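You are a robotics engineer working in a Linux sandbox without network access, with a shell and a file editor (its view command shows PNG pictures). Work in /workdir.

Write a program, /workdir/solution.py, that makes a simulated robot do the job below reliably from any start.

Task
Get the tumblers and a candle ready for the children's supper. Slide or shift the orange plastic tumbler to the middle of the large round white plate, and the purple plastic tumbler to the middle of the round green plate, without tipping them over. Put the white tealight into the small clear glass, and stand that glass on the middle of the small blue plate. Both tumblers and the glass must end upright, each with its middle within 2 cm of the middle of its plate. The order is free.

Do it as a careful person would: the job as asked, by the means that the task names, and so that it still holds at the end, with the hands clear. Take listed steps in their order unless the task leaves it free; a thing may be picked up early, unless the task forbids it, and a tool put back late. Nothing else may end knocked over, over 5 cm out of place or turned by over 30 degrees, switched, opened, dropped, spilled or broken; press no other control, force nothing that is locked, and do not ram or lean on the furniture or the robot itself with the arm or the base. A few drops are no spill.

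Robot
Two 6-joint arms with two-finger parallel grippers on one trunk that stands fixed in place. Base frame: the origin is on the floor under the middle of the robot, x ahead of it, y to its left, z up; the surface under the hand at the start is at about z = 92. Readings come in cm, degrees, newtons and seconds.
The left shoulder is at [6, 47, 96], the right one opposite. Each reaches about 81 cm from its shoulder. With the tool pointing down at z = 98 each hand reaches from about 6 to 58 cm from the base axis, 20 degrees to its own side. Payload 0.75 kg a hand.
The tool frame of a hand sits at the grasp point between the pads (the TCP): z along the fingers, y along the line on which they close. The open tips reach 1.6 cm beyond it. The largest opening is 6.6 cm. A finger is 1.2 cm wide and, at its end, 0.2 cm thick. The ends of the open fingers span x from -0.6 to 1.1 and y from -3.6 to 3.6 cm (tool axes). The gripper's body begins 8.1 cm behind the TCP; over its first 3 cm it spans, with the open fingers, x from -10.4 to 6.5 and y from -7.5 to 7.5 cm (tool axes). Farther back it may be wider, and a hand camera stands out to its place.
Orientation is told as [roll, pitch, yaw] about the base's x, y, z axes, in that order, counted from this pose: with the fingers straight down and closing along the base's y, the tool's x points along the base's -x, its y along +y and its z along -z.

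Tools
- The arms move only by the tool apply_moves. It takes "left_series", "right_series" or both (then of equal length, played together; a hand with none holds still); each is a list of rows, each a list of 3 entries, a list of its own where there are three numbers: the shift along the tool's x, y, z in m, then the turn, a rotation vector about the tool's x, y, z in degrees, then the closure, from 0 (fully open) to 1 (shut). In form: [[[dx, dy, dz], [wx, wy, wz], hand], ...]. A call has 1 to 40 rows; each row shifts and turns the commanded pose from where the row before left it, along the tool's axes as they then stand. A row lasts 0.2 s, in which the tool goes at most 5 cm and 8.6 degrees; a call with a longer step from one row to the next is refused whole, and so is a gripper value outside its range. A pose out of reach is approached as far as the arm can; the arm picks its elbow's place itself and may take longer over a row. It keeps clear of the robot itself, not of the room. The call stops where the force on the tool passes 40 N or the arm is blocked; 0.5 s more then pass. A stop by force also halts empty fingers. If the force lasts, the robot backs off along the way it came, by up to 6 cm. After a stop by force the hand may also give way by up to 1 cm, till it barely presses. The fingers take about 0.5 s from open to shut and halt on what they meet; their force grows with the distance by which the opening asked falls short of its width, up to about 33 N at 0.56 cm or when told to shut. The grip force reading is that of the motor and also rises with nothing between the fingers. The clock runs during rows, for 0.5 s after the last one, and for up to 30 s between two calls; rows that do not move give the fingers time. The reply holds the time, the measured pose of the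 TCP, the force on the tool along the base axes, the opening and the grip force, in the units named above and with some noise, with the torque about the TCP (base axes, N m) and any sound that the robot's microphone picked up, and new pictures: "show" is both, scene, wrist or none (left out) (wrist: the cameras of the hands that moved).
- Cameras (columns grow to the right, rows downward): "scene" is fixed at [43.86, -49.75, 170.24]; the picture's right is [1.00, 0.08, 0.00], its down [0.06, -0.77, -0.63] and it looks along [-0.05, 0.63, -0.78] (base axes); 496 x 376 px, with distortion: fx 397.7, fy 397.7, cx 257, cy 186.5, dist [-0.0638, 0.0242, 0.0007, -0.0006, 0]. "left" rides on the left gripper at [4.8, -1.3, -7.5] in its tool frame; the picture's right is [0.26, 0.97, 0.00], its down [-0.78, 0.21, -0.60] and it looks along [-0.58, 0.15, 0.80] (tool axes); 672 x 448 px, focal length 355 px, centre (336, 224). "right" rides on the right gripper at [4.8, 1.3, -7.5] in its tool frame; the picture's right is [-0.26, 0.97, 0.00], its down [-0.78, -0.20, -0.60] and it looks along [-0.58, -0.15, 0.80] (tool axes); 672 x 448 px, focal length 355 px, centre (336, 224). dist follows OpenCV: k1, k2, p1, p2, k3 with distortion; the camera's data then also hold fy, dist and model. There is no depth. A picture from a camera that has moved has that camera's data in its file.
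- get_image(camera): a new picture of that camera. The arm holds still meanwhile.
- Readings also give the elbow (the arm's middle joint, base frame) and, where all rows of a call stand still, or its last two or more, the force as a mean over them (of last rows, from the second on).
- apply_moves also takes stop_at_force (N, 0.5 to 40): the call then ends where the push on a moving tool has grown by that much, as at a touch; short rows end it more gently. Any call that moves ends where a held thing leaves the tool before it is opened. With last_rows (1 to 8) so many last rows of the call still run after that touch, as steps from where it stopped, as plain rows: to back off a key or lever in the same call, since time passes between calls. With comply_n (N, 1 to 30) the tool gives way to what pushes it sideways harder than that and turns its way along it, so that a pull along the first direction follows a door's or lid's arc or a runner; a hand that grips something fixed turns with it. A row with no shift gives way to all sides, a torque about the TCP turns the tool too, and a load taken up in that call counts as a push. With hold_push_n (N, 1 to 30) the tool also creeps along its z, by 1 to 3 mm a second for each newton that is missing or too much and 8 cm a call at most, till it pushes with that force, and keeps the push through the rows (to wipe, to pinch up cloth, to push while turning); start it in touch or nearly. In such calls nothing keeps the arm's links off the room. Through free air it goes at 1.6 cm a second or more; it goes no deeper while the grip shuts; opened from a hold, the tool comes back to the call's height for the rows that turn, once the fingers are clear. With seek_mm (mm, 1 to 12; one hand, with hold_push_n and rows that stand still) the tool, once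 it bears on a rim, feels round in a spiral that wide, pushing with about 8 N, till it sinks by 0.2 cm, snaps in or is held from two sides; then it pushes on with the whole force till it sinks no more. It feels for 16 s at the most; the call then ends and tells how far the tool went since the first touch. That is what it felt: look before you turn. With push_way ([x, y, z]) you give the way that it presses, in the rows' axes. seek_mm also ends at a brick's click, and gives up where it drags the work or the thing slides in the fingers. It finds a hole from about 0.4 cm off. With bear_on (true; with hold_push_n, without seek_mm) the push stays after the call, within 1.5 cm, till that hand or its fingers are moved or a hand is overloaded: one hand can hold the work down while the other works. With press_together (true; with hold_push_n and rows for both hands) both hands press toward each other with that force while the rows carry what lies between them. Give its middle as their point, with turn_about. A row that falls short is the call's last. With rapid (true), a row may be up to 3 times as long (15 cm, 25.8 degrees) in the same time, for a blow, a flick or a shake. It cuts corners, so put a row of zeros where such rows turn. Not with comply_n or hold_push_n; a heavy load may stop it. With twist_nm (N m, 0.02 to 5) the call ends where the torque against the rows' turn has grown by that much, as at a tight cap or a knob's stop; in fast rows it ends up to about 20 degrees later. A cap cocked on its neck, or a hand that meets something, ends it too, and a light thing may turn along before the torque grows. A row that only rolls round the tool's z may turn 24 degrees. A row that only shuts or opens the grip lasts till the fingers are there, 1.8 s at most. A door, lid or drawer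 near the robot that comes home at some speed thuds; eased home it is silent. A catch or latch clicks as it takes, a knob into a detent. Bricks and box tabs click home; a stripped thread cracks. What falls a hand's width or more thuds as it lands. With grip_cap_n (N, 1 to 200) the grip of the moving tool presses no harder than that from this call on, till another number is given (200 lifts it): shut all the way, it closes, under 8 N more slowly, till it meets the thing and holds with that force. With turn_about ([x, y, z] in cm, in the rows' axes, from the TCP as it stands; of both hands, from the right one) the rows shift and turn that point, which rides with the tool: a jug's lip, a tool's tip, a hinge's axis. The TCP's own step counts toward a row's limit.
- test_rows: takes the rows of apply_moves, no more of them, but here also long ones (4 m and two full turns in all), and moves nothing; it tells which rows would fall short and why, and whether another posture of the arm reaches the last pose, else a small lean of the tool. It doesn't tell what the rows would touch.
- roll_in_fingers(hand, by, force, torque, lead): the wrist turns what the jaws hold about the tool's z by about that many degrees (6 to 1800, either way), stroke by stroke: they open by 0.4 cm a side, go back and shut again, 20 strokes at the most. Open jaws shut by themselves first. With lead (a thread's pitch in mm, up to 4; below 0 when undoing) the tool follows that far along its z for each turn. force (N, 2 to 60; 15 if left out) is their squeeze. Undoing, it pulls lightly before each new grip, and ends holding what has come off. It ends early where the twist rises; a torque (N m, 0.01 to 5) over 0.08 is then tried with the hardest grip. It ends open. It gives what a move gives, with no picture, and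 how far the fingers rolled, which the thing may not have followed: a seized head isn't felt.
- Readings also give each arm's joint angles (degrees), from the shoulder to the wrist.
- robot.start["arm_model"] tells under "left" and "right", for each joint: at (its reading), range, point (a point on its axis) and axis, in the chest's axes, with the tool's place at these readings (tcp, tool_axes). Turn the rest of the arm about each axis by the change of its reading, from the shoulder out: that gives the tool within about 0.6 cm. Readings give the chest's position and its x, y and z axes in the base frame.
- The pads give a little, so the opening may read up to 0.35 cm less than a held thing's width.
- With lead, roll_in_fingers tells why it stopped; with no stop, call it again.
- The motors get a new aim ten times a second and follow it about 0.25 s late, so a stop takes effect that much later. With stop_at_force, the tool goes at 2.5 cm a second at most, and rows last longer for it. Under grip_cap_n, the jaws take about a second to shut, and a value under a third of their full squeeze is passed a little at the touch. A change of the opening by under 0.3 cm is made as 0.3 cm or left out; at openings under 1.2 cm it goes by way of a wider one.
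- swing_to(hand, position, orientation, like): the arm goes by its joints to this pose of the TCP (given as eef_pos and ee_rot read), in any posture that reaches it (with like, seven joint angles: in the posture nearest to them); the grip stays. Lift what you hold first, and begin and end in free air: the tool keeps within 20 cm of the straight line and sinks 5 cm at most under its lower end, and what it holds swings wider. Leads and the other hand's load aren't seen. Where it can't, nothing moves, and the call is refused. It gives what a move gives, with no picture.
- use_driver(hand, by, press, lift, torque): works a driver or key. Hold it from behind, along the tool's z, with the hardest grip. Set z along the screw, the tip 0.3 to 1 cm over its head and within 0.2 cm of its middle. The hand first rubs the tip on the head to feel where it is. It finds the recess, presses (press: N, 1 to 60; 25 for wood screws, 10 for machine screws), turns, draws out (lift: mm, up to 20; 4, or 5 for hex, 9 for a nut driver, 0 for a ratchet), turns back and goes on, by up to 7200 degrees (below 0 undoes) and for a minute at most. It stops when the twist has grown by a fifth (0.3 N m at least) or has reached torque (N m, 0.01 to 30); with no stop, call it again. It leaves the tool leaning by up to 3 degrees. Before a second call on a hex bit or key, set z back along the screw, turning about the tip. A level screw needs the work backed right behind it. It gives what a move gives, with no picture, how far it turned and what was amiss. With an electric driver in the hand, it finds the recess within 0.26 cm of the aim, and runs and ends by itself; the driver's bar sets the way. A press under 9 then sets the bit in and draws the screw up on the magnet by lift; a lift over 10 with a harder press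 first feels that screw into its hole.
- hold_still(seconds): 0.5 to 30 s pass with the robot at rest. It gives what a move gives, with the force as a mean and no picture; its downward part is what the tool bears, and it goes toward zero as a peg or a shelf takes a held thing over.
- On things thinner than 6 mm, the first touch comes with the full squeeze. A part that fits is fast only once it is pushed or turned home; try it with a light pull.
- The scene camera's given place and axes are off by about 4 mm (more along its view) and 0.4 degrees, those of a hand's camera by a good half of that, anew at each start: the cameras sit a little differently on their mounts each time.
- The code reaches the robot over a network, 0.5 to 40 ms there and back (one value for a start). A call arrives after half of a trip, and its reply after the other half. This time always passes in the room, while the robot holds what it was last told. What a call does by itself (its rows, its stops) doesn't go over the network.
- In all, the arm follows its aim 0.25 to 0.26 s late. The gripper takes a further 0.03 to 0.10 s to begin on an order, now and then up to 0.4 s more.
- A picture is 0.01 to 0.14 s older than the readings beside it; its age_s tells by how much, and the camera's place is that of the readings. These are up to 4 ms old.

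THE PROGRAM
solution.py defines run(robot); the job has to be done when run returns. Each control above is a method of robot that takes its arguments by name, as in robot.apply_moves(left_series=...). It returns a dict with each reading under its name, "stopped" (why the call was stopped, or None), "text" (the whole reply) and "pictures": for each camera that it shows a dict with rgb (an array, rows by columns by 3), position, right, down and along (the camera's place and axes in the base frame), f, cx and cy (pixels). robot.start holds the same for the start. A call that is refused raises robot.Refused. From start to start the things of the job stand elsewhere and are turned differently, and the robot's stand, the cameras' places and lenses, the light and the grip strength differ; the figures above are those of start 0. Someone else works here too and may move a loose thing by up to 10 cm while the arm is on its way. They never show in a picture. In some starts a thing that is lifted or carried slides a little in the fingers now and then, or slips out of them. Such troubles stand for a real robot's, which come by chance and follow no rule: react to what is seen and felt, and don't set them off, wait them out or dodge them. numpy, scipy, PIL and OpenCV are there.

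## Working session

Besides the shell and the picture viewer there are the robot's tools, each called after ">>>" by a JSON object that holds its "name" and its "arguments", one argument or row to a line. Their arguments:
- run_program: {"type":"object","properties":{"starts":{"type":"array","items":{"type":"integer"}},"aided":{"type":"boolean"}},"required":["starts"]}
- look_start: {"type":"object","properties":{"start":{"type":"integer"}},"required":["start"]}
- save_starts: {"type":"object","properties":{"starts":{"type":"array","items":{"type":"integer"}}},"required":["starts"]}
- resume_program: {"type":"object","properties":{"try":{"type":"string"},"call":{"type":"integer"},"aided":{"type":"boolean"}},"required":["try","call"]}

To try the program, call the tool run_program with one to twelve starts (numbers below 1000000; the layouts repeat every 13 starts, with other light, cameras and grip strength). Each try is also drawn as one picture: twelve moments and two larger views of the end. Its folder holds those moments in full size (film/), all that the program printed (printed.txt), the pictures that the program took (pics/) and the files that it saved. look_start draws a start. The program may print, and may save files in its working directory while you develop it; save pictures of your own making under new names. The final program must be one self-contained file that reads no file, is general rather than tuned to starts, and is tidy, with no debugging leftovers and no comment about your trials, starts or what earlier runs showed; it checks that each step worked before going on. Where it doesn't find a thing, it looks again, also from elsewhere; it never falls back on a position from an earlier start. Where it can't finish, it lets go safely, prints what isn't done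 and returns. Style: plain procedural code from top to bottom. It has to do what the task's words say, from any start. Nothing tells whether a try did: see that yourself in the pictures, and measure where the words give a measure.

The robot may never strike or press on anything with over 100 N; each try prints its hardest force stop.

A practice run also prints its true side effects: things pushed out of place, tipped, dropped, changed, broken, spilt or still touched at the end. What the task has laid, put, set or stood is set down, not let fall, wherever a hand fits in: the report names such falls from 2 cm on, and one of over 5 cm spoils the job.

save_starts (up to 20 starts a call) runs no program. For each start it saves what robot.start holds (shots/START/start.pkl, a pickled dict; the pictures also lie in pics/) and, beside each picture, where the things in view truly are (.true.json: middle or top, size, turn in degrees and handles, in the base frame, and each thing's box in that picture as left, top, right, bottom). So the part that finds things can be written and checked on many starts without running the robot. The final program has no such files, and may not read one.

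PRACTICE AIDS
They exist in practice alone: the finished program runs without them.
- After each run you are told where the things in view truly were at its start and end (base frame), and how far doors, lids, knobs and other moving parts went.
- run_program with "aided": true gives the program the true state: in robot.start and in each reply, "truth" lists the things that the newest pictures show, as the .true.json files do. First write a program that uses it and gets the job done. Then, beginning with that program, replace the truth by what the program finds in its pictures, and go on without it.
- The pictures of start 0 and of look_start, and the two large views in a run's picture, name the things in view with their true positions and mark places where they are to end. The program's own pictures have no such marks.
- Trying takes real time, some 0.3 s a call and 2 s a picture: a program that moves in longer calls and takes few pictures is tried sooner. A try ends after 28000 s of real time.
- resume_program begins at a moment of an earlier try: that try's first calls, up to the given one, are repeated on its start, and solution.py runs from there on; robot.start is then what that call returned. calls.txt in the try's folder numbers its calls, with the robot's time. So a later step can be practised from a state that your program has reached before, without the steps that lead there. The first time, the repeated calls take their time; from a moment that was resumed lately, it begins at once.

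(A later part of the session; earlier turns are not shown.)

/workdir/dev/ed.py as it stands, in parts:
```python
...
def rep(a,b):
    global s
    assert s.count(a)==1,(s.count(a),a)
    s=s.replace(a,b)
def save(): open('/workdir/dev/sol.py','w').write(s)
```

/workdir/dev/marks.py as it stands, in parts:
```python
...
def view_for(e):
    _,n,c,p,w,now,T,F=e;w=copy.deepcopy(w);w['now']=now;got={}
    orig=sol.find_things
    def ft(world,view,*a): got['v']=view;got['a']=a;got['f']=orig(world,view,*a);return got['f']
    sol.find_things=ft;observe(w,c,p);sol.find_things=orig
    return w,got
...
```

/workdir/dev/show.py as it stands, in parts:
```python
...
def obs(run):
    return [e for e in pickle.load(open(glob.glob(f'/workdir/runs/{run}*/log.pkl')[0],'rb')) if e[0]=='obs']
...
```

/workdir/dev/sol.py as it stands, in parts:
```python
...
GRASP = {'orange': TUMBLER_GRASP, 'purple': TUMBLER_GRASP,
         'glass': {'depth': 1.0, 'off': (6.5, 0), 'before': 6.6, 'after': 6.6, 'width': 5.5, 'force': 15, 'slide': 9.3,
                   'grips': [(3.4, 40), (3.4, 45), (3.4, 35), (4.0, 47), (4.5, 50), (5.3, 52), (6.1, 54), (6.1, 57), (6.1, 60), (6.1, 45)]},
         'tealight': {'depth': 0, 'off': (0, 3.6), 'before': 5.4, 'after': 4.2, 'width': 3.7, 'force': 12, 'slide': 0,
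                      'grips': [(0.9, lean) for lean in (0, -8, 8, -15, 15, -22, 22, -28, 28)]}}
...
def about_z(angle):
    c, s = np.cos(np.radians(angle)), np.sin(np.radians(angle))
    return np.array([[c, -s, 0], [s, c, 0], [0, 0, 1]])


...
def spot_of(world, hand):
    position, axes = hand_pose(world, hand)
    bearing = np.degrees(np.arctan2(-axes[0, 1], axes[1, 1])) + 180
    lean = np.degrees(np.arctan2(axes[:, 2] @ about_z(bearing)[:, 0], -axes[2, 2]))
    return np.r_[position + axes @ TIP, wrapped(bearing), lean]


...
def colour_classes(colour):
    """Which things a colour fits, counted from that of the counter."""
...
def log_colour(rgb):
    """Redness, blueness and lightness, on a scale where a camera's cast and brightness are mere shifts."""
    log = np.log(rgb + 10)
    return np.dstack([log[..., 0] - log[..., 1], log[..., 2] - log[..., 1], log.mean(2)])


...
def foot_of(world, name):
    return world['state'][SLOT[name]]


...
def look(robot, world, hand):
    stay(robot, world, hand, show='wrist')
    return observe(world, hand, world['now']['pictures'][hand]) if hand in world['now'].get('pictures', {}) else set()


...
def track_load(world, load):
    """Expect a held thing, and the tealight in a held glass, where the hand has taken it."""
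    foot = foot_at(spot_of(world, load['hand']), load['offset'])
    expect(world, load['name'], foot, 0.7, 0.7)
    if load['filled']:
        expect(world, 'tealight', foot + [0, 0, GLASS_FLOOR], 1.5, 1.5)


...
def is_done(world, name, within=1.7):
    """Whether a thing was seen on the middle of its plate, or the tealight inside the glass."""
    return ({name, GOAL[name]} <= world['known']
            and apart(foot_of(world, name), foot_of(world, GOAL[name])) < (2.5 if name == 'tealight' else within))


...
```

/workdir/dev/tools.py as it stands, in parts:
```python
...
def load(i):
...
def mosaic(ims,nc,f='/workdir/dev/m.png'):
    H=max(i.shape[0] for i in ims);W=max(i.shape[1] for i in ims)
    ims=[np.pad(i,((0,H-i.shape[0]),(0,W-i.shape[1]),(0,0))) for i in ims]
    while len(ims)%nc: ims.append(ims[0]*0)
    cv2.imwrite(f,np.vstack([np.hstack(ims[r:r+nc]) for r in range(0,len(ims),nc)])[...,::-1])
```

```bash
cd /workdir; sed -n 780,1200p dev/sol.py; cat dev/wrap.py; cat dev/devsol.py; cat dev/ed.py; ls; ls dev
```

```text
    return travel(robot, world, hand, goal)


def stay(robot, world, hand, count=1, **options):
    return send(robot, world, hand, [[[0, 0, 0], [0, 0, 0], world['closure'][hand]]] * count, **options)


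def open_to(robot, world, hand, opening):
    closure = max(1 - opening / WIDEST, 0.0)
    if closure != world['closure'][hand]:
        world['closure'][hand] = closure
        stay(robot, world, hand, 2)


# ---------------------------------------------------------------- looking

def look(robot, world, hand):
    stay(robot, world, hand, show='wrist')
    return observe(world, hand, world['now']['pictures'][hand]) if hand in world['now'].get('pictures', {}) else set()


def look_at_scene(robot, world):
    return observe(world, 'scene', robot.get_image(camera='scene')['pictures']['scene'])


def look_from_above(robot, world):
    """Clear the scene camera's view and use it."""
    for hand in SIDE:
        park(robot, world, hand)
    return look_at_scene(robot, world)


def look_at(robot, world, xy, height, aside=0):
    """Bring a hand's camera over a place and look; aside picks another bearing."""
    options = []
    for hand, lean, bearing in itertools.product(SIDE, (20, 35, 50, 60), range(-120, 121, 15)):
        sight = attitude(bearing, lean) @ [-0.36, 0, 0.93]
        spot = np.r_[np.r_[xy, COUNTER + 4] + sight * (height - 4) / sight[2] + attitude(bearing, lean) @ (TIP - CAMERA), bearing, lean]
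        q = joints_for(world, hand, spot)
        if joint_room(q) > 2 and clearance(world, hand, q) > 3:
            options.append((lean + 0.1 * np.abs(q - read_joints(world['now'], hand)).max(), hand, q))
    if not options:
        return set()
    _, hand, q = sorted(options, key=lambda option: option[0])[3 * aside % len(options)]
    reach_over(robot, world, hand, q)
    return look(robot, world, hand)


def lose(world, name):
    world['known'].discard(name)
    world['hunch'][name] = foot_of(world, name)[:2]
    expect(world, name, foot_of(world, name), 40, 0.3)


def locate(robot, world, name):
    """Make sure that a thing is on the map: look from above, round its last place, then all over the counter."""
    if name in world['known'] or name in look_from_above(robot, world):
        return True
    last = world['hunch'].get(name, foot_of(world, NEIGHBOUR[name])[:2])
    elsewhere = sorted(itertools.product((36, 58), (-36, -18, 0, 18, 32)), key=lambda xy: np.linalg.norm(xy - last))
    for k, xy in enumerate([last, last, *elsewhere]):
        if name in look_at(robot, world, xy, 28 if k != 1 else 24, aside=k == 1):
            return True
    return False


# ---------------------------------------------------------------- the steps of a job

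def holds(world, hand, name):
    return abs(world['now'][hand + '_opening'] - GRASP[name]['width']) < 0.7


def sight(robot, world, hand, name, offset, pick):
    """Look at a thing; returns its grasp spot, or None if it is gone or no longer near the planned one."""
    if name not in look(robot, world, hand):
        lose(world, name)
        return None
    spot = spot_at(foot_of(world, name), offset, *pick[3:])
    return spot if apart(spot, pick) < 2.5 else None


def come_to(robot, world, hand, name, offset, pick):
    """Bring the open fingers round a thing in short stages, looking after each; returns whether they got there."""
    if not reach_over(robot, world, hand, lookout(world, hand, name, pick, 15)):
        return False
    open_to(robot, world, hand, GRASP[name]['before'])
    spot = sight(robot, world, hand, name, offset, pick)
    if spot is None or np.isinf(site_cost(world, hand, name, spot)):
        return False
    if not follow(robot, world, hand, [lookout(world, hand, name, spot, 11.5)], 1.2):
        return False
    spot = sight(robot, world, hand, name, offset, pick)
    for share, within in ((1.0, 0.3), (0.45, 0.1)):
        off = np.multiply(GRASP[name]['off'], share)
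        for tries in (1, 4, 4):
            if spot is None or not glide(robot, world, hand, backed(spot, *off), 1.2, within, tries):
                return False
            spot = sight(robot, world, hand, name, offset, pick)
            if spot is not None and is_at(world, hand, backed(spot, *off), 1.5 * within):
                break
    return spot is not None and glide(robot, world, hand, spot, 0.6, 0.15)


def withdraw(robot, world, hand, name):
    """Open the fingers and draw them back from a thing; inside the glass they close again first."""
    open_to(robot, world, hand, GRASP[name]['after'])
    if name == 'tealight' and spot_of(world, hand)[2] > COUNTER + 5:
        open_to(robot, world, hand, 3.0)
    glide(robot, world, hand, backed(spot_of(world, hand), *GRASP[name]['off']), 1.2, 0.6)


def take(robot, world, hand, name):
    """Shut the fingers on a thing; returns what is known of the load."""
    world['closure'][hand] = 1.0
    stay(robot, world, hand, 4, grip_cap_n=GRASP[name]['force'])
    spot = spot_of(world, hand)
    world['held'] = name
    return {'hand': hand, 'name': name, 'lean': spot[4], 'offset': about_z(-spot[3]) @ (spot[:3] - foot_of(world, name)),
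            'opening': world['now'][hand + '_opening'], 'filled': name == 'glass' and is_done(world, 'tealight')}


def track_load(world, load):
    """Expect a held thing, and the tealight in a held glass, where the hand has taken it."""
    foot = foot_at(spot_of(world, load['hand']), load['offset'])
    expect(world, load['name'], foot, 0.7, 0.7)
    if load['filled']:
        expect(world, 'tealight', foot + [0, 0, GLASS_FLOOR], 1.5, 1.5)


def measure_load(robot, world, load):
    """Look at how the held thing sits in the fingers and at what is under it."""
    hand, name = load['hand'], load['name']
    track_load(world, load)
    seen = look(robot, world, hand)
    if name in seen:
        spot = spot_of(world, hand)
        load['offset'] = about_z(-spot[3]) @ (spot[:3] - foot_of(world, name))
    if GOAL[name] not in seen:
        look_at_scene(robot, world)


def has_slid(world, load):
    """Whether a wider part of the held thing has come between the fingers; if so, its offset is brought up to date."""
    opening = world['now'][load['hand'] + '_opening']
    grown = opening - load['opening']
    if grown > 0.05:
        load['offset'] = load['offset'] + [0, 0, grown * GRASP[load['name']]['slide']]
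    if not 0 < grown <= 0.05:
        load['opening'] = opening
    return grown > 0.05


def rest_level(world, name):
    """The height of what is under a thing that stands free."""
    foot = foot_of(world, name)
    if name == 'tealight' and apart(foot, foot_of(world, 'glass')) < 2.5:
        return foot_of(world, 'glass')[2] + GLASS_FLOOR
    return COUNTER + PLATE_FLOOR * any(apart(foot, foot_of(world, plate)) < SHAPE[plate][3] for plate in PLATES)


def over_flat(world, name):
    """Whether a thing is clear of the plates' sloping rims."""
    return not any(0.62 * SHAPE[plate][3] - SHAPE[name][1] < apart(foot_of(world, name), foot_of(world, plate))
                   < SHAPE[plate][3] + SHAPE[name][3] for plate in PLATES)


def straight_down(world, load):
    """The spot under the hand at which its load meets the nearest thing."""
    hand, name = load['hand'], load['name']
    spot, ignore = np.r_[spot_of(world, hand)[:4], load['lean']], (name, 'tealight')
    for _ in range(6):
        spot[2] -= max(min(gaps(world, foot_at(spot, load['offset']) + load_points(name), ignore).min(),
                           clearance(world, hand, joints_for(world, hand, spot), GRASP[name]['width'], ignore)), 0)
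    return spot


def go_along(robot, world, load, route):
    """Carry the load along a route in short legs, feeling after each that it still sits as it did."""
    hand = load['hand']

    def sits():
        return holds(world, hand, load['name']) and not has_slid(world, load)

    path = [joints_for(world, hand, spot) for spot in route[1:]]
    return (glide(robot, world, hand, route[0], 1.2, 0.25) and sits()
            and all(follow(robot, world, hand, path[k:k + 3], 1.5) and sits() for k in range(0, len(path), 3)))


def carry(robot, world, load, detour):
    """Carry the load to its goal or a detour, and look there; returns the spot at which to let go, or None."""
    hand, name, lean, looked = load['hand'], load['name'], load['lean'], False
    for _ in range(6):
        here, route = np.r_[spot_of(world, hand)[:4], lean], None
        ends = places(world, hand, name, goal_of(world, name) if detour is None else detour, load['offset'], lean, np.inf)
        for _, end in sorted(ends, key=lambda site: site[0] + 0.03 * abs(wrapped(site[1][3] - here[3]))):
            if looked and apart(end, here) < 1.6 and abs(wrapped(end[3] - here[3])) < 15:
                return end
            route = carry_route(world, hand, name, load['offset'], here, end)
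            if route is not None:
                break
        if route is None:
            return None
        grip = load['offset'][2]
        looked = go_along(robot, world, load, route)
        if not holds(world, hand, name):
            return None
        track_load(world, load)
        if looked:
            measure_load(robot, world, load)
        elif load['offset'][2] > max(grip, 4.8) and over_flat(world, name):
            return straight_down(world, load)
    return None


def lower(robot, world, load, spot):
    """Line the load up over a spot and lower it there."""
    hand, name = load['hand'], load['name']
    up, within, press = (1.8, 0.12, 0.0) if name == 'tealight' else (1.0, 0.25, 0.3)
    down = backed(spot, 0, -press)
    for _ in range(3):
        if not holds(world, hand, name):
            return
        if (glide(robot, world, hand, backed(spot, 0, up), 0.8, within) and holds(world, hand, name)
                and follow(robot, world, hand, [joints_for(world, hand, down)], 0.3) and glide(robot, world, hand, down, 0.3, 0.55, 2)):
            return


def let_go(robot, world, load):
    """Release the load, draw back, and look where it stands."""
    hand, name = load['hand'], load['name']
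    track_load(world, load)
    world['held'] = None
    for each in (name, 'tealight') if load['filled'] else (name,):
        expect(world, each, np.r_[foot_of(world, each)[:2], rest_level(world, each)], 1.0, 0.1)
    withdraw(robot, world, hand, name)
    if name not in look(robot, world, hand):
        lose(world, name)


def move_thing(robot, world, name, detour=None):
    """One attempt to take a thing and put it at its goal or at a detour; returns whether there was a way to try."""
    plan = plan_move(world, name, goal_of(world, name) if detour is None else detour)
    if plan is None:
        return False
    hand, offset, pick = plan
    spot = None
    if come_to(robot, world, hand, name, offset, pick):
        home, load = foot_of(world, name), take(robot, world, hand, name)
        if holds(world, hand, name):
            spot = carry(robot, world, load, detour)
        if holds(world, hand, name):
            down = carry(robot, world, load, home) if spot is None else spot
            lower(robot, world, load, straight_down(world, load) if down is None else down)
        let_go(robot, world, load)
    elif spot_of(world, hand)[2] < COUNTER + 10:
        glide(robot, world, hand, backed(spot_of(world, hand), *GRASP[name]['off']), 1.0, 0.5)
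    if spot is None:
        world['failed'].append(((name, hand), pick[3]))
    return True


def is_done(world, name, within=1.7):
    """Whether a thing was seen on the middle of its plate, or the tealight inside the glass."""
    return ({name, GOAL[name]} <= world['known']
            and apart(foot_of(world, name), foot_of(world, GOAL[name])) < (2.5 if name == 'tealight' else within))


def make_way(robot, world, name):
    """Move a thing to a handier place."""
    return any(move_thing(robot, world, name, place) for place in free_places(world, name)[:12:2])


def finish(robot, world, name):
    """Work on one thing until it is seen at its goal."""
    for attempt in range(8):
        if not (locate(robot, world, name) and locate(robot, world, GOAL[name])) or is_done(world, name, 1.1 if attempt < 3 else 1.5):
            return
        if not move_thing(robot, world, name):
            hindering = ('glass', name)[::(-1) ** attempt] if name == 'tealight' else (name,)
            if is_done(world, name) or not any(make_way(robot, world, each) for each in hindering):
                return


def review(robot, world):
    """With the hands clear, look at everything again; returns the things that are not in their places."""
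    seen = look_from_above(robot, world)
    if 'tealight' in seen and is_done(world, 'tealight'):
        seen.add('glass')
    for name in world['known'] & {'orange', 'purple', 'glass', *PLATES}:
        if name not in seen:
            seen |= look_at(robot, world, foot_of(world, name)[:2], 28)
        if name not in seen:
            lose(world, name)
            locate(robot, world, name)
    for hand in SIDE:
        park(robot, world, hand)
    return [name for name in GOAL if not is_done(world, name)]


def run(robot):
    world = new_world(robot.start)
    for camera in ('scene', 'left', 'right'):
        observe(world, camera, robot.start['pictures'][camera])
    for hand in SIDE:
        anchor(robot, world, hand)
    for name in TITLE:
        locate(robot, world, name)
    undone = list(GOAL)
    for _ in range(3):
        for name in undone:
            finish(robot, world, name)
        undone = review(robot, world)
        if not undone:
            return
    for name in undone:
        print(f'Not done: the {TITLE[name]} was not seen in its place.')
import pickle,time,traceback,numpy as np
import sol
from sol import *
from tools import truth_of
np.set_printoptions(suppress=True,precision=2,linewidth=220)
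LOG=[];T={};OUT=[];N=[0];SP=[]
def say(*a): OUT.append(f'[{N[0]}] '+' '.join(str(x) for x in a))
class Proxy:
    def __init__(s,r): s.r=r;s.start=r.start;s.Refused=r.Refused;truth_of(r.start.get('truth',[]),T)
    def __getattr__(s,n):
        def f(*a,**k):
            N[0]+=1
            t=time.time();r=getattr(s.r,n)(*a,**k);SP.append((time.time()-t,n,len(k.get('left_series',k.get('right_series',[]))),bool(r.get('pictures'))))
            if r.get('truth'): truth_of(r['truth'],T)
            if r.get('stopped'): say('STOPPED',n,r['stopped'])
            extra=[l for l in r.get('text','').split('\n') if l and not l.startswith(('time','stops so far','taken','left_','right_','chest','left joints','right joints'))]
            if extra: say('text',extra)
            LOG.append(('call',N[0],n,k,{a:b for a,b in r.items() if a!='pictures'}))
            return r
        return f
def hook(name,post):
    f=getattr(sol,name)
    def g(*a,**k):
        r=f(*a,**k);post(r,*a,**k);return r
    setattr(sol,name,g)
last={}
def p_find(r,*a): last.clear();last.update({k:v for k,v in r.items() if v['usable']})
def p_obs(r,w,c,p):
    import copy
    LOG.append(('obs',N[0],c,p,copy.deepcopy({k:v for k,v in w.items() if k!='now'}),{a:b for a,b in w['now'].items() if a!='pictures'},dict(T),dict(last)))
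    s=' '.join(f"{n[:2]}{'' if n in r else '!'}({f['share']:.2f},{f['of_visible']:.2f})"+(str((foot_of(w,n)-np.r_[T[n][:2],92]).round(1).tolist()).replace(' ','') if n in T else str(foot_of(w,n).round(1).tolist()).replace(' ','')) for n,f in last.items())
    say('  obs',c,s, w['state'][SLOT[c]].round(1).tolist() if c!='scene' else '')
def p_glide(r,robot,w,h,spot,*a,**k): 
    off=spot_of(w,h)-spot;say('  glide',r,spot.round(1),'off',np.r_[about_z(-spot[3])@off[:3],wrapped(off[3]),off[4]],'lead',(w['aim'][h]-read_joints(w['now'],h)).round(1),'op',w['now'][h+'_opening'],w['now'][h+'_gripper_force'])
hook('find_things',p_find);hook('observe',p_obs);hook('glide',p_glide)
hook('plan_move',lambda r,w,n,g:say('PLAN',n,g,r and (*r,joints_for(w,r[0],r[2]).round())))
hook('measure_load',lambda r,robot,w,l:say('  load',l))
hook('take',lambda r,*a:say('  take',r))
hook('has_slid',lambda r,w,l:r and say('SLID',l))
hook('go_along',lambda r,robot,w,l,route:say('  go_along',r,route[0],route[-1],len(route)))
for nm in ('come_to','carry','lower','finish','locate','lose','travel','look_at','let_go','review','make_way','anchor'):
    hook(nm,lambda r,*a,nm=nm,**k:None if nm=='locate' and r else say(nm,[x for x in a if isinstance(x,str)],r,'t',next(x for x in a if isinstance(x,dict))['now']['time']))
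def run(robot):
    t=time.time()
    try: sol.run(Proxy(robot))
    except Exception: say(traceback.format_exc());print(traceback.format_exc()[-600:])
    open('dbg.txt','w').write('\n'.join(OUT)+'\n')
    pickle.dump(LOG,open('log.pkl','wb'))
    print('real',round(time.time()-t),'pics',sum(x[3] for x in SP),round(sum(x[0] for x in SP if x[3])),'moves',round(sum(x[0] for x in SP if not x[3])),'plans',[l.split()[2][:3] for l in OUT if 'PLAN' in l],'stops',sum('STOPPED' in l for l in OUT),'slid',sum('SLID' in l for l in OUT),'lose',sum('] lose' in l for l in OUT),'reach',sum('out of reach' in l for l in OUT),'look_at',sum('] look_at' in l for l in OUT))
import sys
sys.path.insert(0,'/workdir/dev')
from wrap import run
s=open('/workdir/dev/sol.py').read()
def sub(a,b,new):
    global s
    i=s.index(a);j=s.index(b,i) if b else len(s)
    s=s[:i]+new+s[j:]
def rep(a,b):
    global s
    assert s.count(a)==1,(s.count(a),a)
    s=s.replace(a,b)
def save(): open('/workdir/dev/sol.py','w').write(s)
dev
pics
runs
shots
solution.py
start0
__pycache__
aims.py
calls.py
cmp.py
col.py
col2.py
collect.py
data.py
devsol.py
ed.py
ed1.py
ed2.py
ed3.py
ed4.py
fing.py
fing2.py
fitfr.py
kin.py
m.png
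m2.png
marks.py
maxf.py
moved.py
obs.pkl
obs2.pkl
op.py
replay.py
res.py
show.py
sol.py
sol_v1.py
sol_v2.py
t1.py
t10.py
t2.py
t3.py
t4.py
t5.py
t6.py
t7.py
t8.py
t9.out
t9.py
tau.py
tau2.py
tools.py
tr.py
vis.py
wrap.py
```

```bash
cd /workdir; cat dev/show.py dev/marks.py dev/col.py dev/cmp.py dev/res.py dev/tr.py; ls runs | tail -30; grep -n "" runs/016_start5/dbg.txt | sed -n '/PLAN glass/,$p' | cut -c1-330
```

```text
import sys,pickle
from tools import *
import sol
def obs(run):
    return [e for e in pickle.load(open(glob.glob(f'/workdir/runs/{run}*/log.pkl')[0],'rb')) if e[0]=='obs']
def pic(e,marks=None):
    _,n,c,p,w,now,T,F=e;im=p['rgb'].copy()
    for k,f in F.items():
        u=f['rays'][:,:2]*p['f']+[p['cx'],p['cy']]
        for a in u: cv2.circle(im,(int(a[0]),int(a[1])),2,(255,255,0),-1)
    cv2.putText(im,f'{n} {c}',(5,18),0,.6,(0,255,255),2)
    return im
if __name__=='__main__':
    O=obs(sys.argv[1]);want=list(map(int,sys.argv[2:]))
    ims=[pic(e) for e in O if e[1] in want]
    mosaic(ims,2 if len(ims)<=4 else 3)
import sys,copy
from show import *
from sol import *
np.set_printoptions(suppress=True,precision=2,linewidth=220)
def view_for(e):
    _,n,c,p,w,now,T,F=e;w=copy.deepcopy(w);w['now']=now;got={}
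    orig=sol.find_things
    def ft(world,view,*a): got['v']=view;got['a']=a;got['f']=orig(world,view,*a);return got['f']
    sol.find_things=ft;observe(w,c,p);sol.find_things=orig
    return w,got
if __name__=='__main__':
  ims=[]
  for spec in sys.argv[1:]:
    run,n,name=spec.split(':')[:3];e=[e for e in obs(run) if e[1]==int(n)][0]
    fo=sol.fit_outline
    def f2(view,nm,level,xy,scale,doubt):
        r=fo(view,nm,level,xy,scale,doubt)
        if nm==name: print(spec,xy,round(scale,2),r and {k:np.round(v,2) for k,v in r.items() if k not in('rays','blur')})
        return r
    sol.fit_outline=f2;w,g=view_for(e);sol.fit_outline=fo
    v=g['v'];im=e[3]['rgb'];k=1 if e[2]!='scene' else 3
    im=cv2.resize(im,None,fx=k,fy=k,interpolation=cv2.INTER_CUBIC)
    for u in v['marks'][name][0]*k: im[int(u[1]),int(u[0])]=(255,255,0)
    if k>1:
        c=(to_pixels(v,foot_of(w,name)+[0,0,4])*k).astype(int);im=np.pad(im,((400,400),(400,400),(0,0)))[c[1]+176:c[1]+624,c[0]+64:c[0]+736]
    ims.append(im)
  mosaic(ims,3)
import sys
from show import *
from sol import *
np.set_printoptions(suppress=True,precision=2,linewidth=220)
def stats(e):
    _,n,c,p,w,now,T,F=e;w=dict(w);w['now']=now
    given=camera_of(p);o,a=camera_pose(w,c,given,w['state']);view={**given,'origin':o,'axes':a}
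    free=free_pixels(view,p['rgb'].shape[:2],hand_pose(w,c) if c!='scene' else None,now.get(c+'_opening'))
    rgb=cv2.GaussianBlur(p['rgb'].astype(np.float32),(0,0),.9);log=np.log(rgb+10)
    colour=np.dstack([log[...,0]-log[...,1],log[...,2]-log[...,1],log.mean(2)])
    grey=free&(np.hypot(colour[...,0]+.03,colour[...,1]-.05)<.11)&(rgb[...,1]>55)&(rgb[...,1]<150)
    # counter pixels by geometry
    px=np.stack(np.meshgrid(np.arange(4,rgb.shape[1],8),np.arange(4,rgb.shape[0],8)),-1).reshape(-1,2)+.5
    rays=to_rays(view,px)@a.T;xy=on_level(o,rays,92);ok=(sample(free.astype('f'),px)>.5)&(xy[:,0]>28)&(xy[:,0]<78)&(abs(xy[:,1]+10)<35)&(rays[:,2]<-.1)
    for k in w['known']:
        ok&=misfit(o,rays,k,foot_of(w,k))[0]>.01
    out={'ref':np.median(colour[grey],0) if grey.sum()>2000 else None,'n':grey.sum(),'cnt':np.median(sample(colour,px[ok]),0) if ok.sum()>30 else None}
    for k,(r,z) in {'tealight':(1.3,1.5),'white':(10.5,2.),'green':(9.2,2.),'blue':(8,2.)}.items():
        if k not in w['known']: continue
        P=ring(foot_of(w,k),r,foot_of(w,k)[2]+z,24);u=to_pixels(view,P);v=(sample(free.astype('f'),u)>.5)&((P-o)@a[:,2]>1)
        if v.sum()>8: out[k]=np.median(sample(colour,u[v]),0)
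    return out
if __name__=='__main__':
  for e in obs(sys.argv[1]):
    if len(sys.argv)<3 or int(sys.argv[2])<=e[1]<=int(sys.argv[3]): print(e[1],e[2][0],'te' if 'tealight' in e[7] else '--',*[f'{k}{v}' for k,v in stats(e).items()])
import sys,copy,os
from show import *
from sol import *
from multiprocessing import Pool
def job(run):
    run=os.path.basename(run);C={c:[] for c in('scene','left','right')};out=[];orig=sol.find_things;got={}
    def ft(*a): got['f']=orig(*a);got['u']={k:v for k,v in got['f'].items() if v['usable']};return got['f']
    sol.find_things=ft;n0=n1=0
    for e in obs(run):
        _,n,c,p,w,now,T,F=e;w=copy.deepcopy(w);w['now']=now;w['counter']=C;w['hunch']={}
        if n==0 and c=='scene': w=new_world({**now,'pictures':{x[2]:x[3] for x in obs(run)[:3]}});w['counter']=C
        observe(w,c,p);U=got['u'];n0+=len(F);n1+=len(U)
        for k in set(F)|set(U):
            a,b=F.get(k,{'share':0})['share'],U.get(k,{'share':0})['share']
            if k!='glass' and abs(a-b)>.15: out.append(f'{n}{c[0]}:{k[:2]} {a:.2f}>{b:.2f}')
    sol.find_things=orig
    return f'{run} {n0} {n1} '+'; '.join(out)
if __name__=='__main__':
    with Pool(2) as P:
        for o in P.imap(job,sorted(sum([glob.glob('/workdir/runs/'+a+'*') for a in sys.argv[1:]],[]))): print(o,flush=True)
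import pickle,glob,traceback,numpy as np
import sol,wrap
from wrap import *
def restore(robot,run,call):
    L=pickle.load(open(glob.glob(f'/workdir/runs/{run}*/log.pkl')[0],'rb'))
    e=[e for e in L if e[0]=='obs' and e[1]<=call][-1]
    w=e[4];w['now']=robot.start;T.update(e[6]);N[0]=call
    fresh=getattr(sol,'WORLD_EXTRA',{})
    for k,v in fresh.items(): w.setdefault(k,v)
    return w
def harness(robot,run,call,body):
    t=time.time();p=Proxy(robot)
    try: body(p,restore(robot,run,call))
    except Exception: say(traceback.format_exc());print(traceback.format_exc()[-600:])
    open('dbg.txt','w').write('\n'.join(OUT)+'\n');pickle.dump(LOG,open('log.pkl','wb'))
    print('real',round(time.time()-t),[l[:90] for l in OUT if 'STOPPED' in l])
import sys,glob,pickle,numpy as np
run=sorted(glob.glob('/workdir/runs/'+sys.argv[1]+'*'))[0];name=sys.argv[2]
for e in pickle.load(open(run+'/log.pkl','rb')):
    if e[0]=='call' and e[2]!='get_image' and (len(sys.argv)<4 or int(sys.argv[3])<=e[1]<=int(sys.argv[4])):
        k,r=e[3],e[4];h='left' if 'left_series' in k or k.get('hand')=='left' else 'right'
        print(e[1],r['time'],r[h+'_eef_pos'],r[h+'_opening'],r[h+'_gripper_force'],[(t['centre'],t['tilt'],t['yaw']) for t in r.get('truth',[]) if t['name'] in name.split(',')],(r['stopped'] or '')[:50])
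004_start0
005_start3
006_start3
007_start0
007_start2
007_start3
008_start0
008_start1
008_start4
008_start5
008_start6
008_start7
009_start5
010_start5
011_start5
012_start5
013_start5
014_start10
014_start11
014_start12
014_start2
014_start8
014_start9
015_start2
016_start12
016_start13
016_start14
016_start15
016_start16
016_start5
83:[80] PLAN glass [66.92 14.25 92.49] ('left', array([0.64, 0.  , 2.63]), array([ 45.79,  12.49,  94.69, -30.  ,  40.  ]), array([-44.,  21.,  95.,  17.,  27., 147.]))
84:[81] travel ['left'] True t 132.1
85:[83]   obs left gr(0.61,1.00)[0.9,-0.5,-0.1] pu(0.47,1.00)[0.8,-0.5,0.6] gl(1.00,1.00)[0.8,-0.4,0.1] te(0.92,0.92)[0.7,-0.4,1.0] [-0.7, -0.3, 0.1, 3.5, -1.0, 3.1, 0.6, -0.9, -0.5]
86:[85]   obs left gr(0.33,1.00)[0.8,-0.5,-0.1] pu(0.47,1.00)[0.8,-0.5,0.6] gl(1.00,1.00)[0.8,-0.4,0.1] te(0.78,0.78)[0.7,-0.3,1.1] [-0.8, -0.3, 0.2, 3.4, -1.0, 3.1, 0.6, -0.9, -0.5]
87:[86]   glide True [ 42.1  14.6  99.7 -30.   40. ] off [ 0.08 -0.17  0.11 -0.37  0.59] lead [-0.1  0.1 -0.4 -0.1  0.1  0.3] op 6.55 0.1
88:[87]   obs left gl(0.61,1.00)[0.8,-0.4,0.0] te(0.78,0.78)[0.6,-0.3,1.2] [-0.8, -0.3, 0.3, 3.4, -1.1, 3.0, 0.6, -0.9, -0.5]
89:[88]   glide True [ 44.1  13.4  96.9 -30.   40. ] off [ 0.08 -0.11  0.22  0.33  0.03] lead [ 0.3 -0.2 -0.8 -0.1 -0.4  0.2] op 6.55 0.0
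90:[89]   obs left gl(0.69,1.00)[0.8,-0.4,0.0] te(1.00,1.00)[0.8,-0.5,1.1] [-0.7, -0.4, 0.3, 3.4, -1.0, 3.0, 0.6, -0.9, -0.4]
91:[90]   glide True [ 44.1  13.4  96.9 -30.   40. ] off [-0.04 -0.01 -0.18  0.23 -0.18] lead [ 0.4 -0.4  0.2 -0.6 -0.4  0.8] op 6.55 0.1
92:[91]   obs left gl(0.61,1.00)[0.8,-0.4,0.0] te(0.83,0.83)[0.8,-0.4,1.1] [-0.7, -0.4, 0.3, 3.4, -1.1, 3.1, 0.6, -0.9, -0.4]
93:[92]   glide True [ 45.7  12.5  94.7 -30.   40. ] off [-0.13 -0.05  0.12 -0.04 -0.12] lead [ 0.4 -0.1 -0.7  0.  -0.7  0.3] op 6.55 0.0
94:[92] come_to ['left', 'glass'] True t 146.4
95:[93]   take {'hand': 'left', 'name': 'glass', 'lean': np.float64(40.3823844277719), 'offset': array([ 0.76, -0.  ,  2.91]), 'opening': 5.38, 'filled': np.True_}
96:[95]   glide True [ 45.8  12.4  98.4 -30.3  40.4] off [ 0.1   0.07 -0.07  0.   -0.24] lead [ 0.1 -2.8 -0.6  0.  -0.7  0.1] op 5.38 15.0
97:[97] SLID {'hand': 'left', 'name': 'glass', 'lean': np.float64(40.3823844277719), 'offset': array([ 0.76, -0.  ,  4.4 ]), 'opening': 5.54, 'filled': np.True_}
98:[97]   go_along False [ 45.84  12.42  98.4  -30.26  40.38] [ 67.5   13.99  98.4  -20.    40.38] 12
99:[100]   glide True [ 57.5  13.1  99.9 -24.6  40.4] off [ 0.03 -0.06 -0.29 -0.09 -0.19] lead [ 0.  -3.1 -1.1 -0.6 -0.   0.5] op 5.54 14.5
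100:[102]   go_along True [ 57.54  13.12  99.89 -24.63  40.38] [ 67.5   13.99  99.89 -20.    40.38] 6
101:[103]   obs left bl(0.67,0.96)[0.9,-0.3,-0.0] gl(0.72,0.96)[0.3,-0.2,3.6] te(1.00,1.00)[0.8,-0.3,4.3] [-0.7, -0.6, 0.2, 3.4, -0.3, 3.2, 0.7, -1.0, -0.4]
102:[103]   load {'hand': 'left', 'name': 'glass', 'lean': np.float64(40.3823844277719), 'offset': array([1.64, 0.09, 4.49]), 'opening': 5.54, 'filled': np.True_}
103:[103] carry [] [ 68.59  13.72  96.96 -20.    40.38] t 161.4
104:[104]   glide True [ 68.6  13.7  98.  -20.   40.4] off [-0.04  0.04  0.05  0.14 -0.27] lead [-0.  -0.7 -0.8  0.7 -0.7 -0.5] op 5.54 14.3
105:[105]   glide True [ 68.6  13.7  96.7 -20.   40.4] off [0.29 0.21 0.9  0.25 1.2 ] lead [-0.1 -1.9  0.9  0.2 -0.5 -0.3] op 5.51 12.8
106:[105] lower [] None t 165.1
107:[108]   glide True [ 64.8  15.3 102.1 -19.8  41.1] off [-0.03 -0.09  0.05  0.15 -0.26] lead [ 0.2 -3.2 -0.3 -0.5 -0.3  0.5] op 6.61 0.1
108:[109]   obs left bl(0.67,1.00)[0.8,-0.3,-0.1] gl(0.69,1.00)[0.7,-0.4,0.6] te(0.72,0.72)[0.6,-0.2,1.6] [-0.8, -0.6, 0.2, 3.4, -0.3, 3.4, 0.7, -1.0, -0.3]
109:[109] let_go [] None t 170.0
110:[109] PLAN glass [66.86 14.25 92.41] ('left', array([0.79, 0.  , 4.68]), array([ 69.29,  13.68,  97.26, -20.  ,  52.  ]), array([-29.,  52.,  47.,  12.,  31., 158.]))
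111:[110] travel ['left'] True t 174.9
112:[111]   obs left bl(0.78,0.97)[0.8,-0.3,-0.1] gl(1.00,1.00)[0.8,-0.3,0.6] te(0.86,0.86)[0.6,-0.2,1.7] [-0.8, -0.5, 0.2, 3.3, -0.5, 3.0, 0.7, -1.0, -0.3]
113:[113]   obs left bl(0.75,1.00)[0.8,-0.3,-0.1] gl(1.00,1.00)[0.8,-0.3,0.6] te(0.83,0.83)[0.6,-0.2,1.8] [-0.8, -0.5, 0.3, 3.3, -0.6, 3.0, 0.7, -1.0, -0.3]
114:[114]   glide True [ 64.5  15.5 101.3 -20.   52. ] off [-0.03 -0.19 -0.13 -0.24  0.01] lead [ 0.3 -0.6  0.1 -0.5 -0.1  0.4] op 6.61 0.1
115:[115]   obs left bl(0.75,0.96)[0.8,-0.3,-0.2] gl(0.72,1.00)[0.8,-0.3,0.6] te(0.89,0.89)[0.6,-0.1,1.9] [-0.7, -0.5, 0.3, 3.3, -0.6, 3.1, 0.6, -0.9, -0.3]
116:[116]   glide True [ 67.2  14.5  99.1 -20.   52. ] off [-0.09  0.11  0.07  0.09 -0.1 ] lead [ 0.1 -0.4 -1.  -0.1  0.5  0.2] op 6.61 0.1
117:[117]   obs left bl(0.69,1.00)[0.8,-0.3,-0.2] gl(0.81,0.97)[0.8,-0.3,0.7] te(0.86,0.86)[0.6,-0.1,1.9] [-0.7, -0.4, 0.3, 3.3, -0.6, 3.1, 0.6, -0.9, -0.3]
118:[118]   glide True [ 69.3  13.7  97.3 -20.   52. ] off [-0.03 -0.02 -0.07  0.07 -0.17] lead [ 0.2 -0.6 -0.8 -0.4  0.3  0.4] op 6.61 0.1
119:[118] come_to ['left', 'glass'] True t 185.0
120:[119]   take {'hand': 'left', 'name': 'glass', 'lean': np.float64(51.773583643296455), 'offset': array([0.81, 0.04, 4.66]), 'opening': 5.63, 'filled': np.True_}
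121:[121]   glide True [ 69.4  13.7  98.  -20.1  51.8] off [-0.06  0.07 -0.38  0.13 -0.59] lead [ 0.  -2.6 -1.   0.   0.  -0.1] op 5.63 14.9
122:[122]   go_along True [ 69.36  13.73  97.98 -20.09  51.77] [ 67.67  13.97  97.98 -20.    51.77] 2
123:[123]   obs left bl(0.53,1.00)[0.8,-0.3,-0.2] gl(0.78,1.00)[0.7,-0.2,0.7] te(0.81,0.81)[0.9,-0.3,1.4] [-0.7, -0.4, 0.3, 3.3, -0.5, 3.1, 0.6, -0.9, -0.3]
124:[123]   load {'hand': 'left', 'name': 'glass', 'lean': np.float64(51.773583643296455), 'offset': array([0.84, 0.09, 4.67]), 'opening': 5.63, 'filled': np.True_}
125:[123] carry [] [ 67.73  14.01  96.99 -20.    51.77] t 190.6
126:[125]   glide True [ 67.7  14.   98.  -20.   51.8] off [-0.08 -0.02  0.06 -0.15 -0.21] lead [ 0.1 -3.6 -0.9 -0.4 -0.3  0.5] op 5.63 14.4
127:[127]   glide True [ 67.7  14.   96.7 -20.   51.8] off [ 0.04 -0.24  0.72 -0.27  1.23] lead [ 0.3 -0.9 -0.   0.1  0.1  0. ] op 5.63 14.4
128:[127] lower [] None t 195.8
129:[129]   glide True [ 62.8  15.7 101.1 -20.2  52.8] off [ 0.24  0.4  -0.58  0.54 -0.6 ] lead [-0.2 -3.1  0.2  0.1 -0.1  0. ] op 6.61 0.0
130:[130]   obs left bl(0.58,0.84)[0.8,-0.3,-0.2] gl(0.69,1.00)[0.8,-0.4,0.6] te(0.94,0.94)[0.7,-0.2,1.5] [-0.7, -0.4, 0.2, 3.3, -0.7, 3.0, 0.6, -0.9, -0.3]
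131:[130] let_go [] None t 199.6
132:[130] finish ['glass'] None t 199.6
133:[131] travel ['left'] True t 204.3
134:[132]   obs scene wh(1.00,1.00)[0.6,-0.3,-0.2] gr(0.89,0.89)[0.8,-0.6,-0.1] bl(1.00,1.00)[0.8,-0.3,-0.2] or(1.00,1.00)[0.5,-0.3,0.6] pu(0.97,0.97)[0.8,-0.6,0.6] sp(0.83,0.83)[0.7,-0.2,0.0] gl(0.56,0.56)[0.8,-0.4,0.6] te(0.92,0.92)[0.7,-0.2,1.5] 
135:[132] review [] [] t 204.3
```

```bash
cd /workdir/dev; python tr.py 016_start5 'juice glass,tealight' 92 110; grep -l SLID ../runs/*/dbg.txt; for r in 016_start12 016_start13 016_start15 016_start16 016_start14; do echo $r; grep -A9 SLID ../runs/$r/dbg.txt | cut -c1-230 | grep -v glide; done
```

```text
92 146.4 [43.83, 14.42, 95.75] 6.55 0.0 [([44.3, 13.4, 93.6], 0, 72.0), ([44.4, 13.2, 96.0], 0, -101.0)] 
93 148.3 [44.02, 14.34, 95.81] 5.38 15.3 [([44.3, 13.3, 93.7], 0, 72.0), ([44.4, 13.1, 96.0], 0, -101.0)] 
94 149.7 [43.85, 14.48, 98.16] 5.38 14.9 [([44.2, 13.5, 96.0], 1, 72.0), ([44.3, 13.3, 98.3], 1, -101.0)] 
95 150.6 [44.09, 14.18, 99.15] 5.38 15.0 [([44.4, 13.2, 97.0], 0, 71.0), ([44.5, 13.1, 99.4], 0, -102.0)] 
96 152.5 [49.64, 14.62, 100.0] 5.38 15.0 [([50.1, 13.6, 97.9], 1, 74.0), ([50.1, 13.5, 100.2], 1, -99.0)] 
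97 154.5 [55.6, 14.77, 99.4] 5.54 13.5 [([56.1, 14.0, 95.6], 12, 80.0), ([55.7, 13.9, 98.0], 12, -93.0)] 
98 155.6 [55.8, 14.82, 100.47] 5.54 13.7 [([56.3, 14.1, 96.7], 12, 80.0), ([56.0, 14.0, 99.0], 12, -93.0)] 
99 156.5 [55.5, 14.83, 99.91] 5.54 14.5 [([56.0, 14.1, 96.1], 12, 81.0), ([55.6, 14.0, 98.5], 12, -93.0)] 
100 157.5 [55.54, 14.6, 100.44] 5.54 14.5 [([56.0, 13.8, 96.7], 12, 80.0), ([55.7, 13.8, 99.0], 12, -93.0)] 
101 159.4 [61.31, 15.03, 101.95] 5.54 13.6 [([61.9, 14.3, 98.1], 13, 83.0), ([61.5, 14.2, 100.5], 13, -91.0)] 
102 160.7 [65.5, 15.51, 100.72] 5.54 13.9 [([66.0, 14.9, 96.9], 12, 85.0), ([65.7, 14.8, 99.3], 12, -88.0)] 
103 161.4 [65.54, 15.5, 100.74] 5.54 14.0 [([66.1, 14.8, 96.9], 12, 85.0), ([65.7, 14.8, 99.3], 12, -88.0)] 
104 163.4 [66.51, 15.12, 98.65] 5.54 14.3 [([67.0, 14.5, 94.9], 12, 85.0), ([66.7, 14.4, 97.2], 12, -88.0)] 
105 165.1 [66.85, 15.21, 98.25] 5.51 12.8 [([67.2, 14.5, 94.5], 11, 84.0), ([66.9, 14.4, 96.8], 11, -89.0)] 
106 166.2 [66.71, 15.26, 97.76] 6.61 0.0 [([67.6, 14.4, 94.1], 0, 84.0), ([67.8, 14.3, 96.5], 0, -89.0)] 
107 168.2 [62.78, 16.46, 101.38] 6.61 0.1 [([67.6, 14.4, 94.1], 0, 84.0), ([67.8, 14.3, 96.5], 0, -89.0)] 
108 169.3 [62.64, 16.56, 102.82] 6.61 0.1 [([67.6, 14.4, 94.1], 0, 84.0), ([67.8, 14.3, 96.5], 0, -89.0)] 
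109 170.0 [62.65, 16.54, 102.89] 6.61 0.2 [([67.6, 14.4, 94.1], 0, 84.0), ([67.8, 14.3, 96.5], 0, -89.0)] 
110 174.9 [62.08, 17.77, 106.59] 6.61 0.0 [([67.6, 14.4, 94.1], 0, 84.0), ([67.8, 14.3, 96.5], 0, -89.0)] 
../runs/016_start12/dbg.txt
../runs/016_start14/dbg.txt
../runs/016_start5/dbg.txt
016_start12
[85] SLID {'hand': 'right', 'name': 'glass', 'lean': np.float64(40.06053380031201), 'offset': array([0.64, 0.03, 6.06]), 'opening': 5.72, 'filled': np.True_}
[85]   go_along False [ 33.03 -16.74  98.08  10.09  40.06] [ 67.36 -17.43  98.08  10.    40.06] 19
[85] carry [] [ 44.58 -16.83  98.06  10.38  40.06] t 154.0
[88] lower [] None t 157.6
[91]   obs right wh(0.28,0.91)[0.2,-0.3,-0.2] or(0.47,1.00)[0.1,-0.3,0.5] gl(1.00,1.00)[0.2,-0.5,0.0] te(0.72,0.72)[0.2,-0.4,0.9] [-0.0, -0.1, 0.1, -0.7, -0.5, 0.7, -0.1, -0.3, 0.1]
[91] let_go [] None t 162.3
[91] PLAN glass [ 66.75 -17.63  92.46] ('right', array([0.64, 0.  , 2.63]), array([ 44.61, -16.58,  94.65,  10.  ,  40.  ]), array([  49.,   21.,   96.,  -41.,   38., -114.]))
016_start13
016_start15
016_start16
016_start14
[99] SLID {'hand': 'right', 'name': 'glass', 'lean': np.float64(40.007879944183266), 'offset': array([ 0.86, -0.09,  5.7 ]), 'opening': 5.63, 'filled': np.True_}
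[99]   go_along False [ 31.19 -21.13  98.31  29.59  40.01] [ 67.75 -23.36  98.31  10.    40.01] 20
[99] carry [] [ 48.62 -22.13  97.7   20.42  40.01] t 175.4
[100] lower [] None t 177.0
[104]   obs right gl(0.89,1.00)[-0.0,0.4,-0.1] te(0.78,0.78)[-0.3,0.4,1.0] [-0.2, -0.3, 0.4, 0.7, 0.6, 0.8, 0.3, 0.6, -0.1]
[104] let_go [] None t 182.1
[104] PLAN glass [ 66.75 -23.5   92.49] ('right', array([0.64, 0.  , 2.63]), array([ 49.76, -21.64,  94.56,  20.  ,  40.  ]), array([  34.,   19.,   99.,  -22.,   24., -151.]))
```

```bash
cd /workdir/dev; python - <<'E'
from ed import *
rep('''    """Look at how the held thing sits in the fingers and at what is under it."""
    hand, name = load['hand'], load['name']
    track_load(world, load)
    seen = look(robot, world, hand)
    if name in seen:
        spot = spot_of(world, hand)
        load['offset'] = about_z(-spot[3]) @ (spot[:3] - foot_of(world, name))
''','''    """Look at how the held thing sits and at what is under it. A glass that slid leans, so the tealight marks its foot."""
    hand, name = load['hand'], load['name']
    track_load(world, load)
    seen = look(robot, world, hand)
    mark = 'tealight' if load['filled'] and load['slid'] else name
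    if mark in seen:
        spot = spot_of(world, hand)
        load['offset'] = about_z(-spot[3]) @ (spot[:3] - np.r_[foot_of(world, mark)[:2], foot_of(world, name)[2]])
''')
rep("""'filled': name == 'glass' and is_done(world, 'tealight')}""","""'filled': name == 'glass' and is_done(world, 'tealight'), 'slid': False}""")
rep("""        load['offset'] = load['offset'] + [0, 0, grown * GRASP[load['name']]['slide']]
""","""        load['offset'], load['slid'] = load['offset'] + [0, 0, grown * GRASP[load['name']]['slide']], True
""")
save()
E
cat > oc.py <<'E'
import sys
from marks import *
np.set_printoptions(suppress=True,precision=2,linewidth=220)
ims=[]
for spec in sys.argv[1:]:
    run,n,name=spec.split(':');e=[e for e in obs(run) if e[1]==int(n)][0]
    w,g=view_for(e);v=g['v'];rgb=e[3]['rgb']
    sm=cv2.GaussianBlur(rgb.astype(np.float32),(0,0),.9);col=log_colour(sm)-np.median(w['counter'][e[2]],0)
    im=rgb.copy();c=colour_classes(col.reshape(-1,3))[name].reshape(col.shape[:2]).copy()
    im2=rgb.copy();im2[c]=(255,0,255)
    ims+=[im,im2]
    import pickle;pickle.dump(col,open('/tmp/col.pkl','wb'))
mosaic(ims,2)
E
rm -f m.png; python oc.py 016_start14:8:orange 016_start14:10:orange 2>&1 | tail -3; grep -n -B3 -A6 '] lose' ../runs/016_start14/dbg.txt | cut -c1-250
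```

```text
    run,n,name=spec.split(':');e=[e for e in obs(run) if e[1]==int(n)][0]
                                 ~~~~~~~~~~~~~~~~~~~~~~~~~~~~~~~~~~~~~^^^
IndexError: list index out of range
9-[6]   obs right wh(0.53,1.00)[0.0,1.0,-0.1] or(0.67,0.89)[0.0,1.1,0.5] te(0.31,1.00)[0.1,0.9,0.0] [-0.2, -0.1, -0.3, 0.7, 0.5, 0.5, 0.2, 0.9, -0.1]
10-[7]   glide True [39.4 -1.4 99.8 40.  40. ] off [-0.29  0.03  0.03  0.07 -0.57] lead [-0.   0.2 -1.2 -0.4  0.2  0.3] op 6.61 0.0
11-[8]   obs right wh(0.50,1.00)[0.0,1.0,-0.1] or!(0.36,0.65)[0.0,1.0,0.5] [-0.2, -0.2, -0.2, 0.7, 0.7, 0.5, 0.2, 0.9, -0.1]
12:[8] lose ['orange'] None t 17.4
13-[8] come_to ['right', 'orange'] False t 17.4
14-[9]   glide True [ 36.1  -4.2 104.9  40.   39.3] off [ 0.31 -0.11 -0.67 -0.15 -0.52] lead [ 0.3 -2.3  0.  -0.2  0.3  0.2] op 6.61 0.1
15-[10] travel ['right'] True t 24.4
16-[11]   obs scene wh(0.89,0.89)[0.2,0.9,-0.1] bl(1.00,1.00)[0.3,0.7,-0.0] or(0.94,0.94)[0.2,0.8,0.6] pu(0.75,0.75)[0.3,0.6,0.5] sp(0.78,0.78)[0.6,1.0,-0.0] gl(0.97,0.97)[0.2,0.7,0.0] te(0.92,0.92)[0.3,0.7,0.0] 
17-[11] PLAN orange [42.23  5.05 92.43] ('right', array([0.77, 0.  , 2.28]), array([42.47,  1.21, 94.86, 70.  , 40.  ]), array([ 48.,  36.,  73.,  24.,  36., 142.]))
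18-[13] travel ['right'] True t 37.3
```

```bash
cd /workdir/dev; rm -f m.png; python oc.py 016_start14:8:orange 016_start14:6:orange 2>&1 | tail -3
```

```text
(no output)
```

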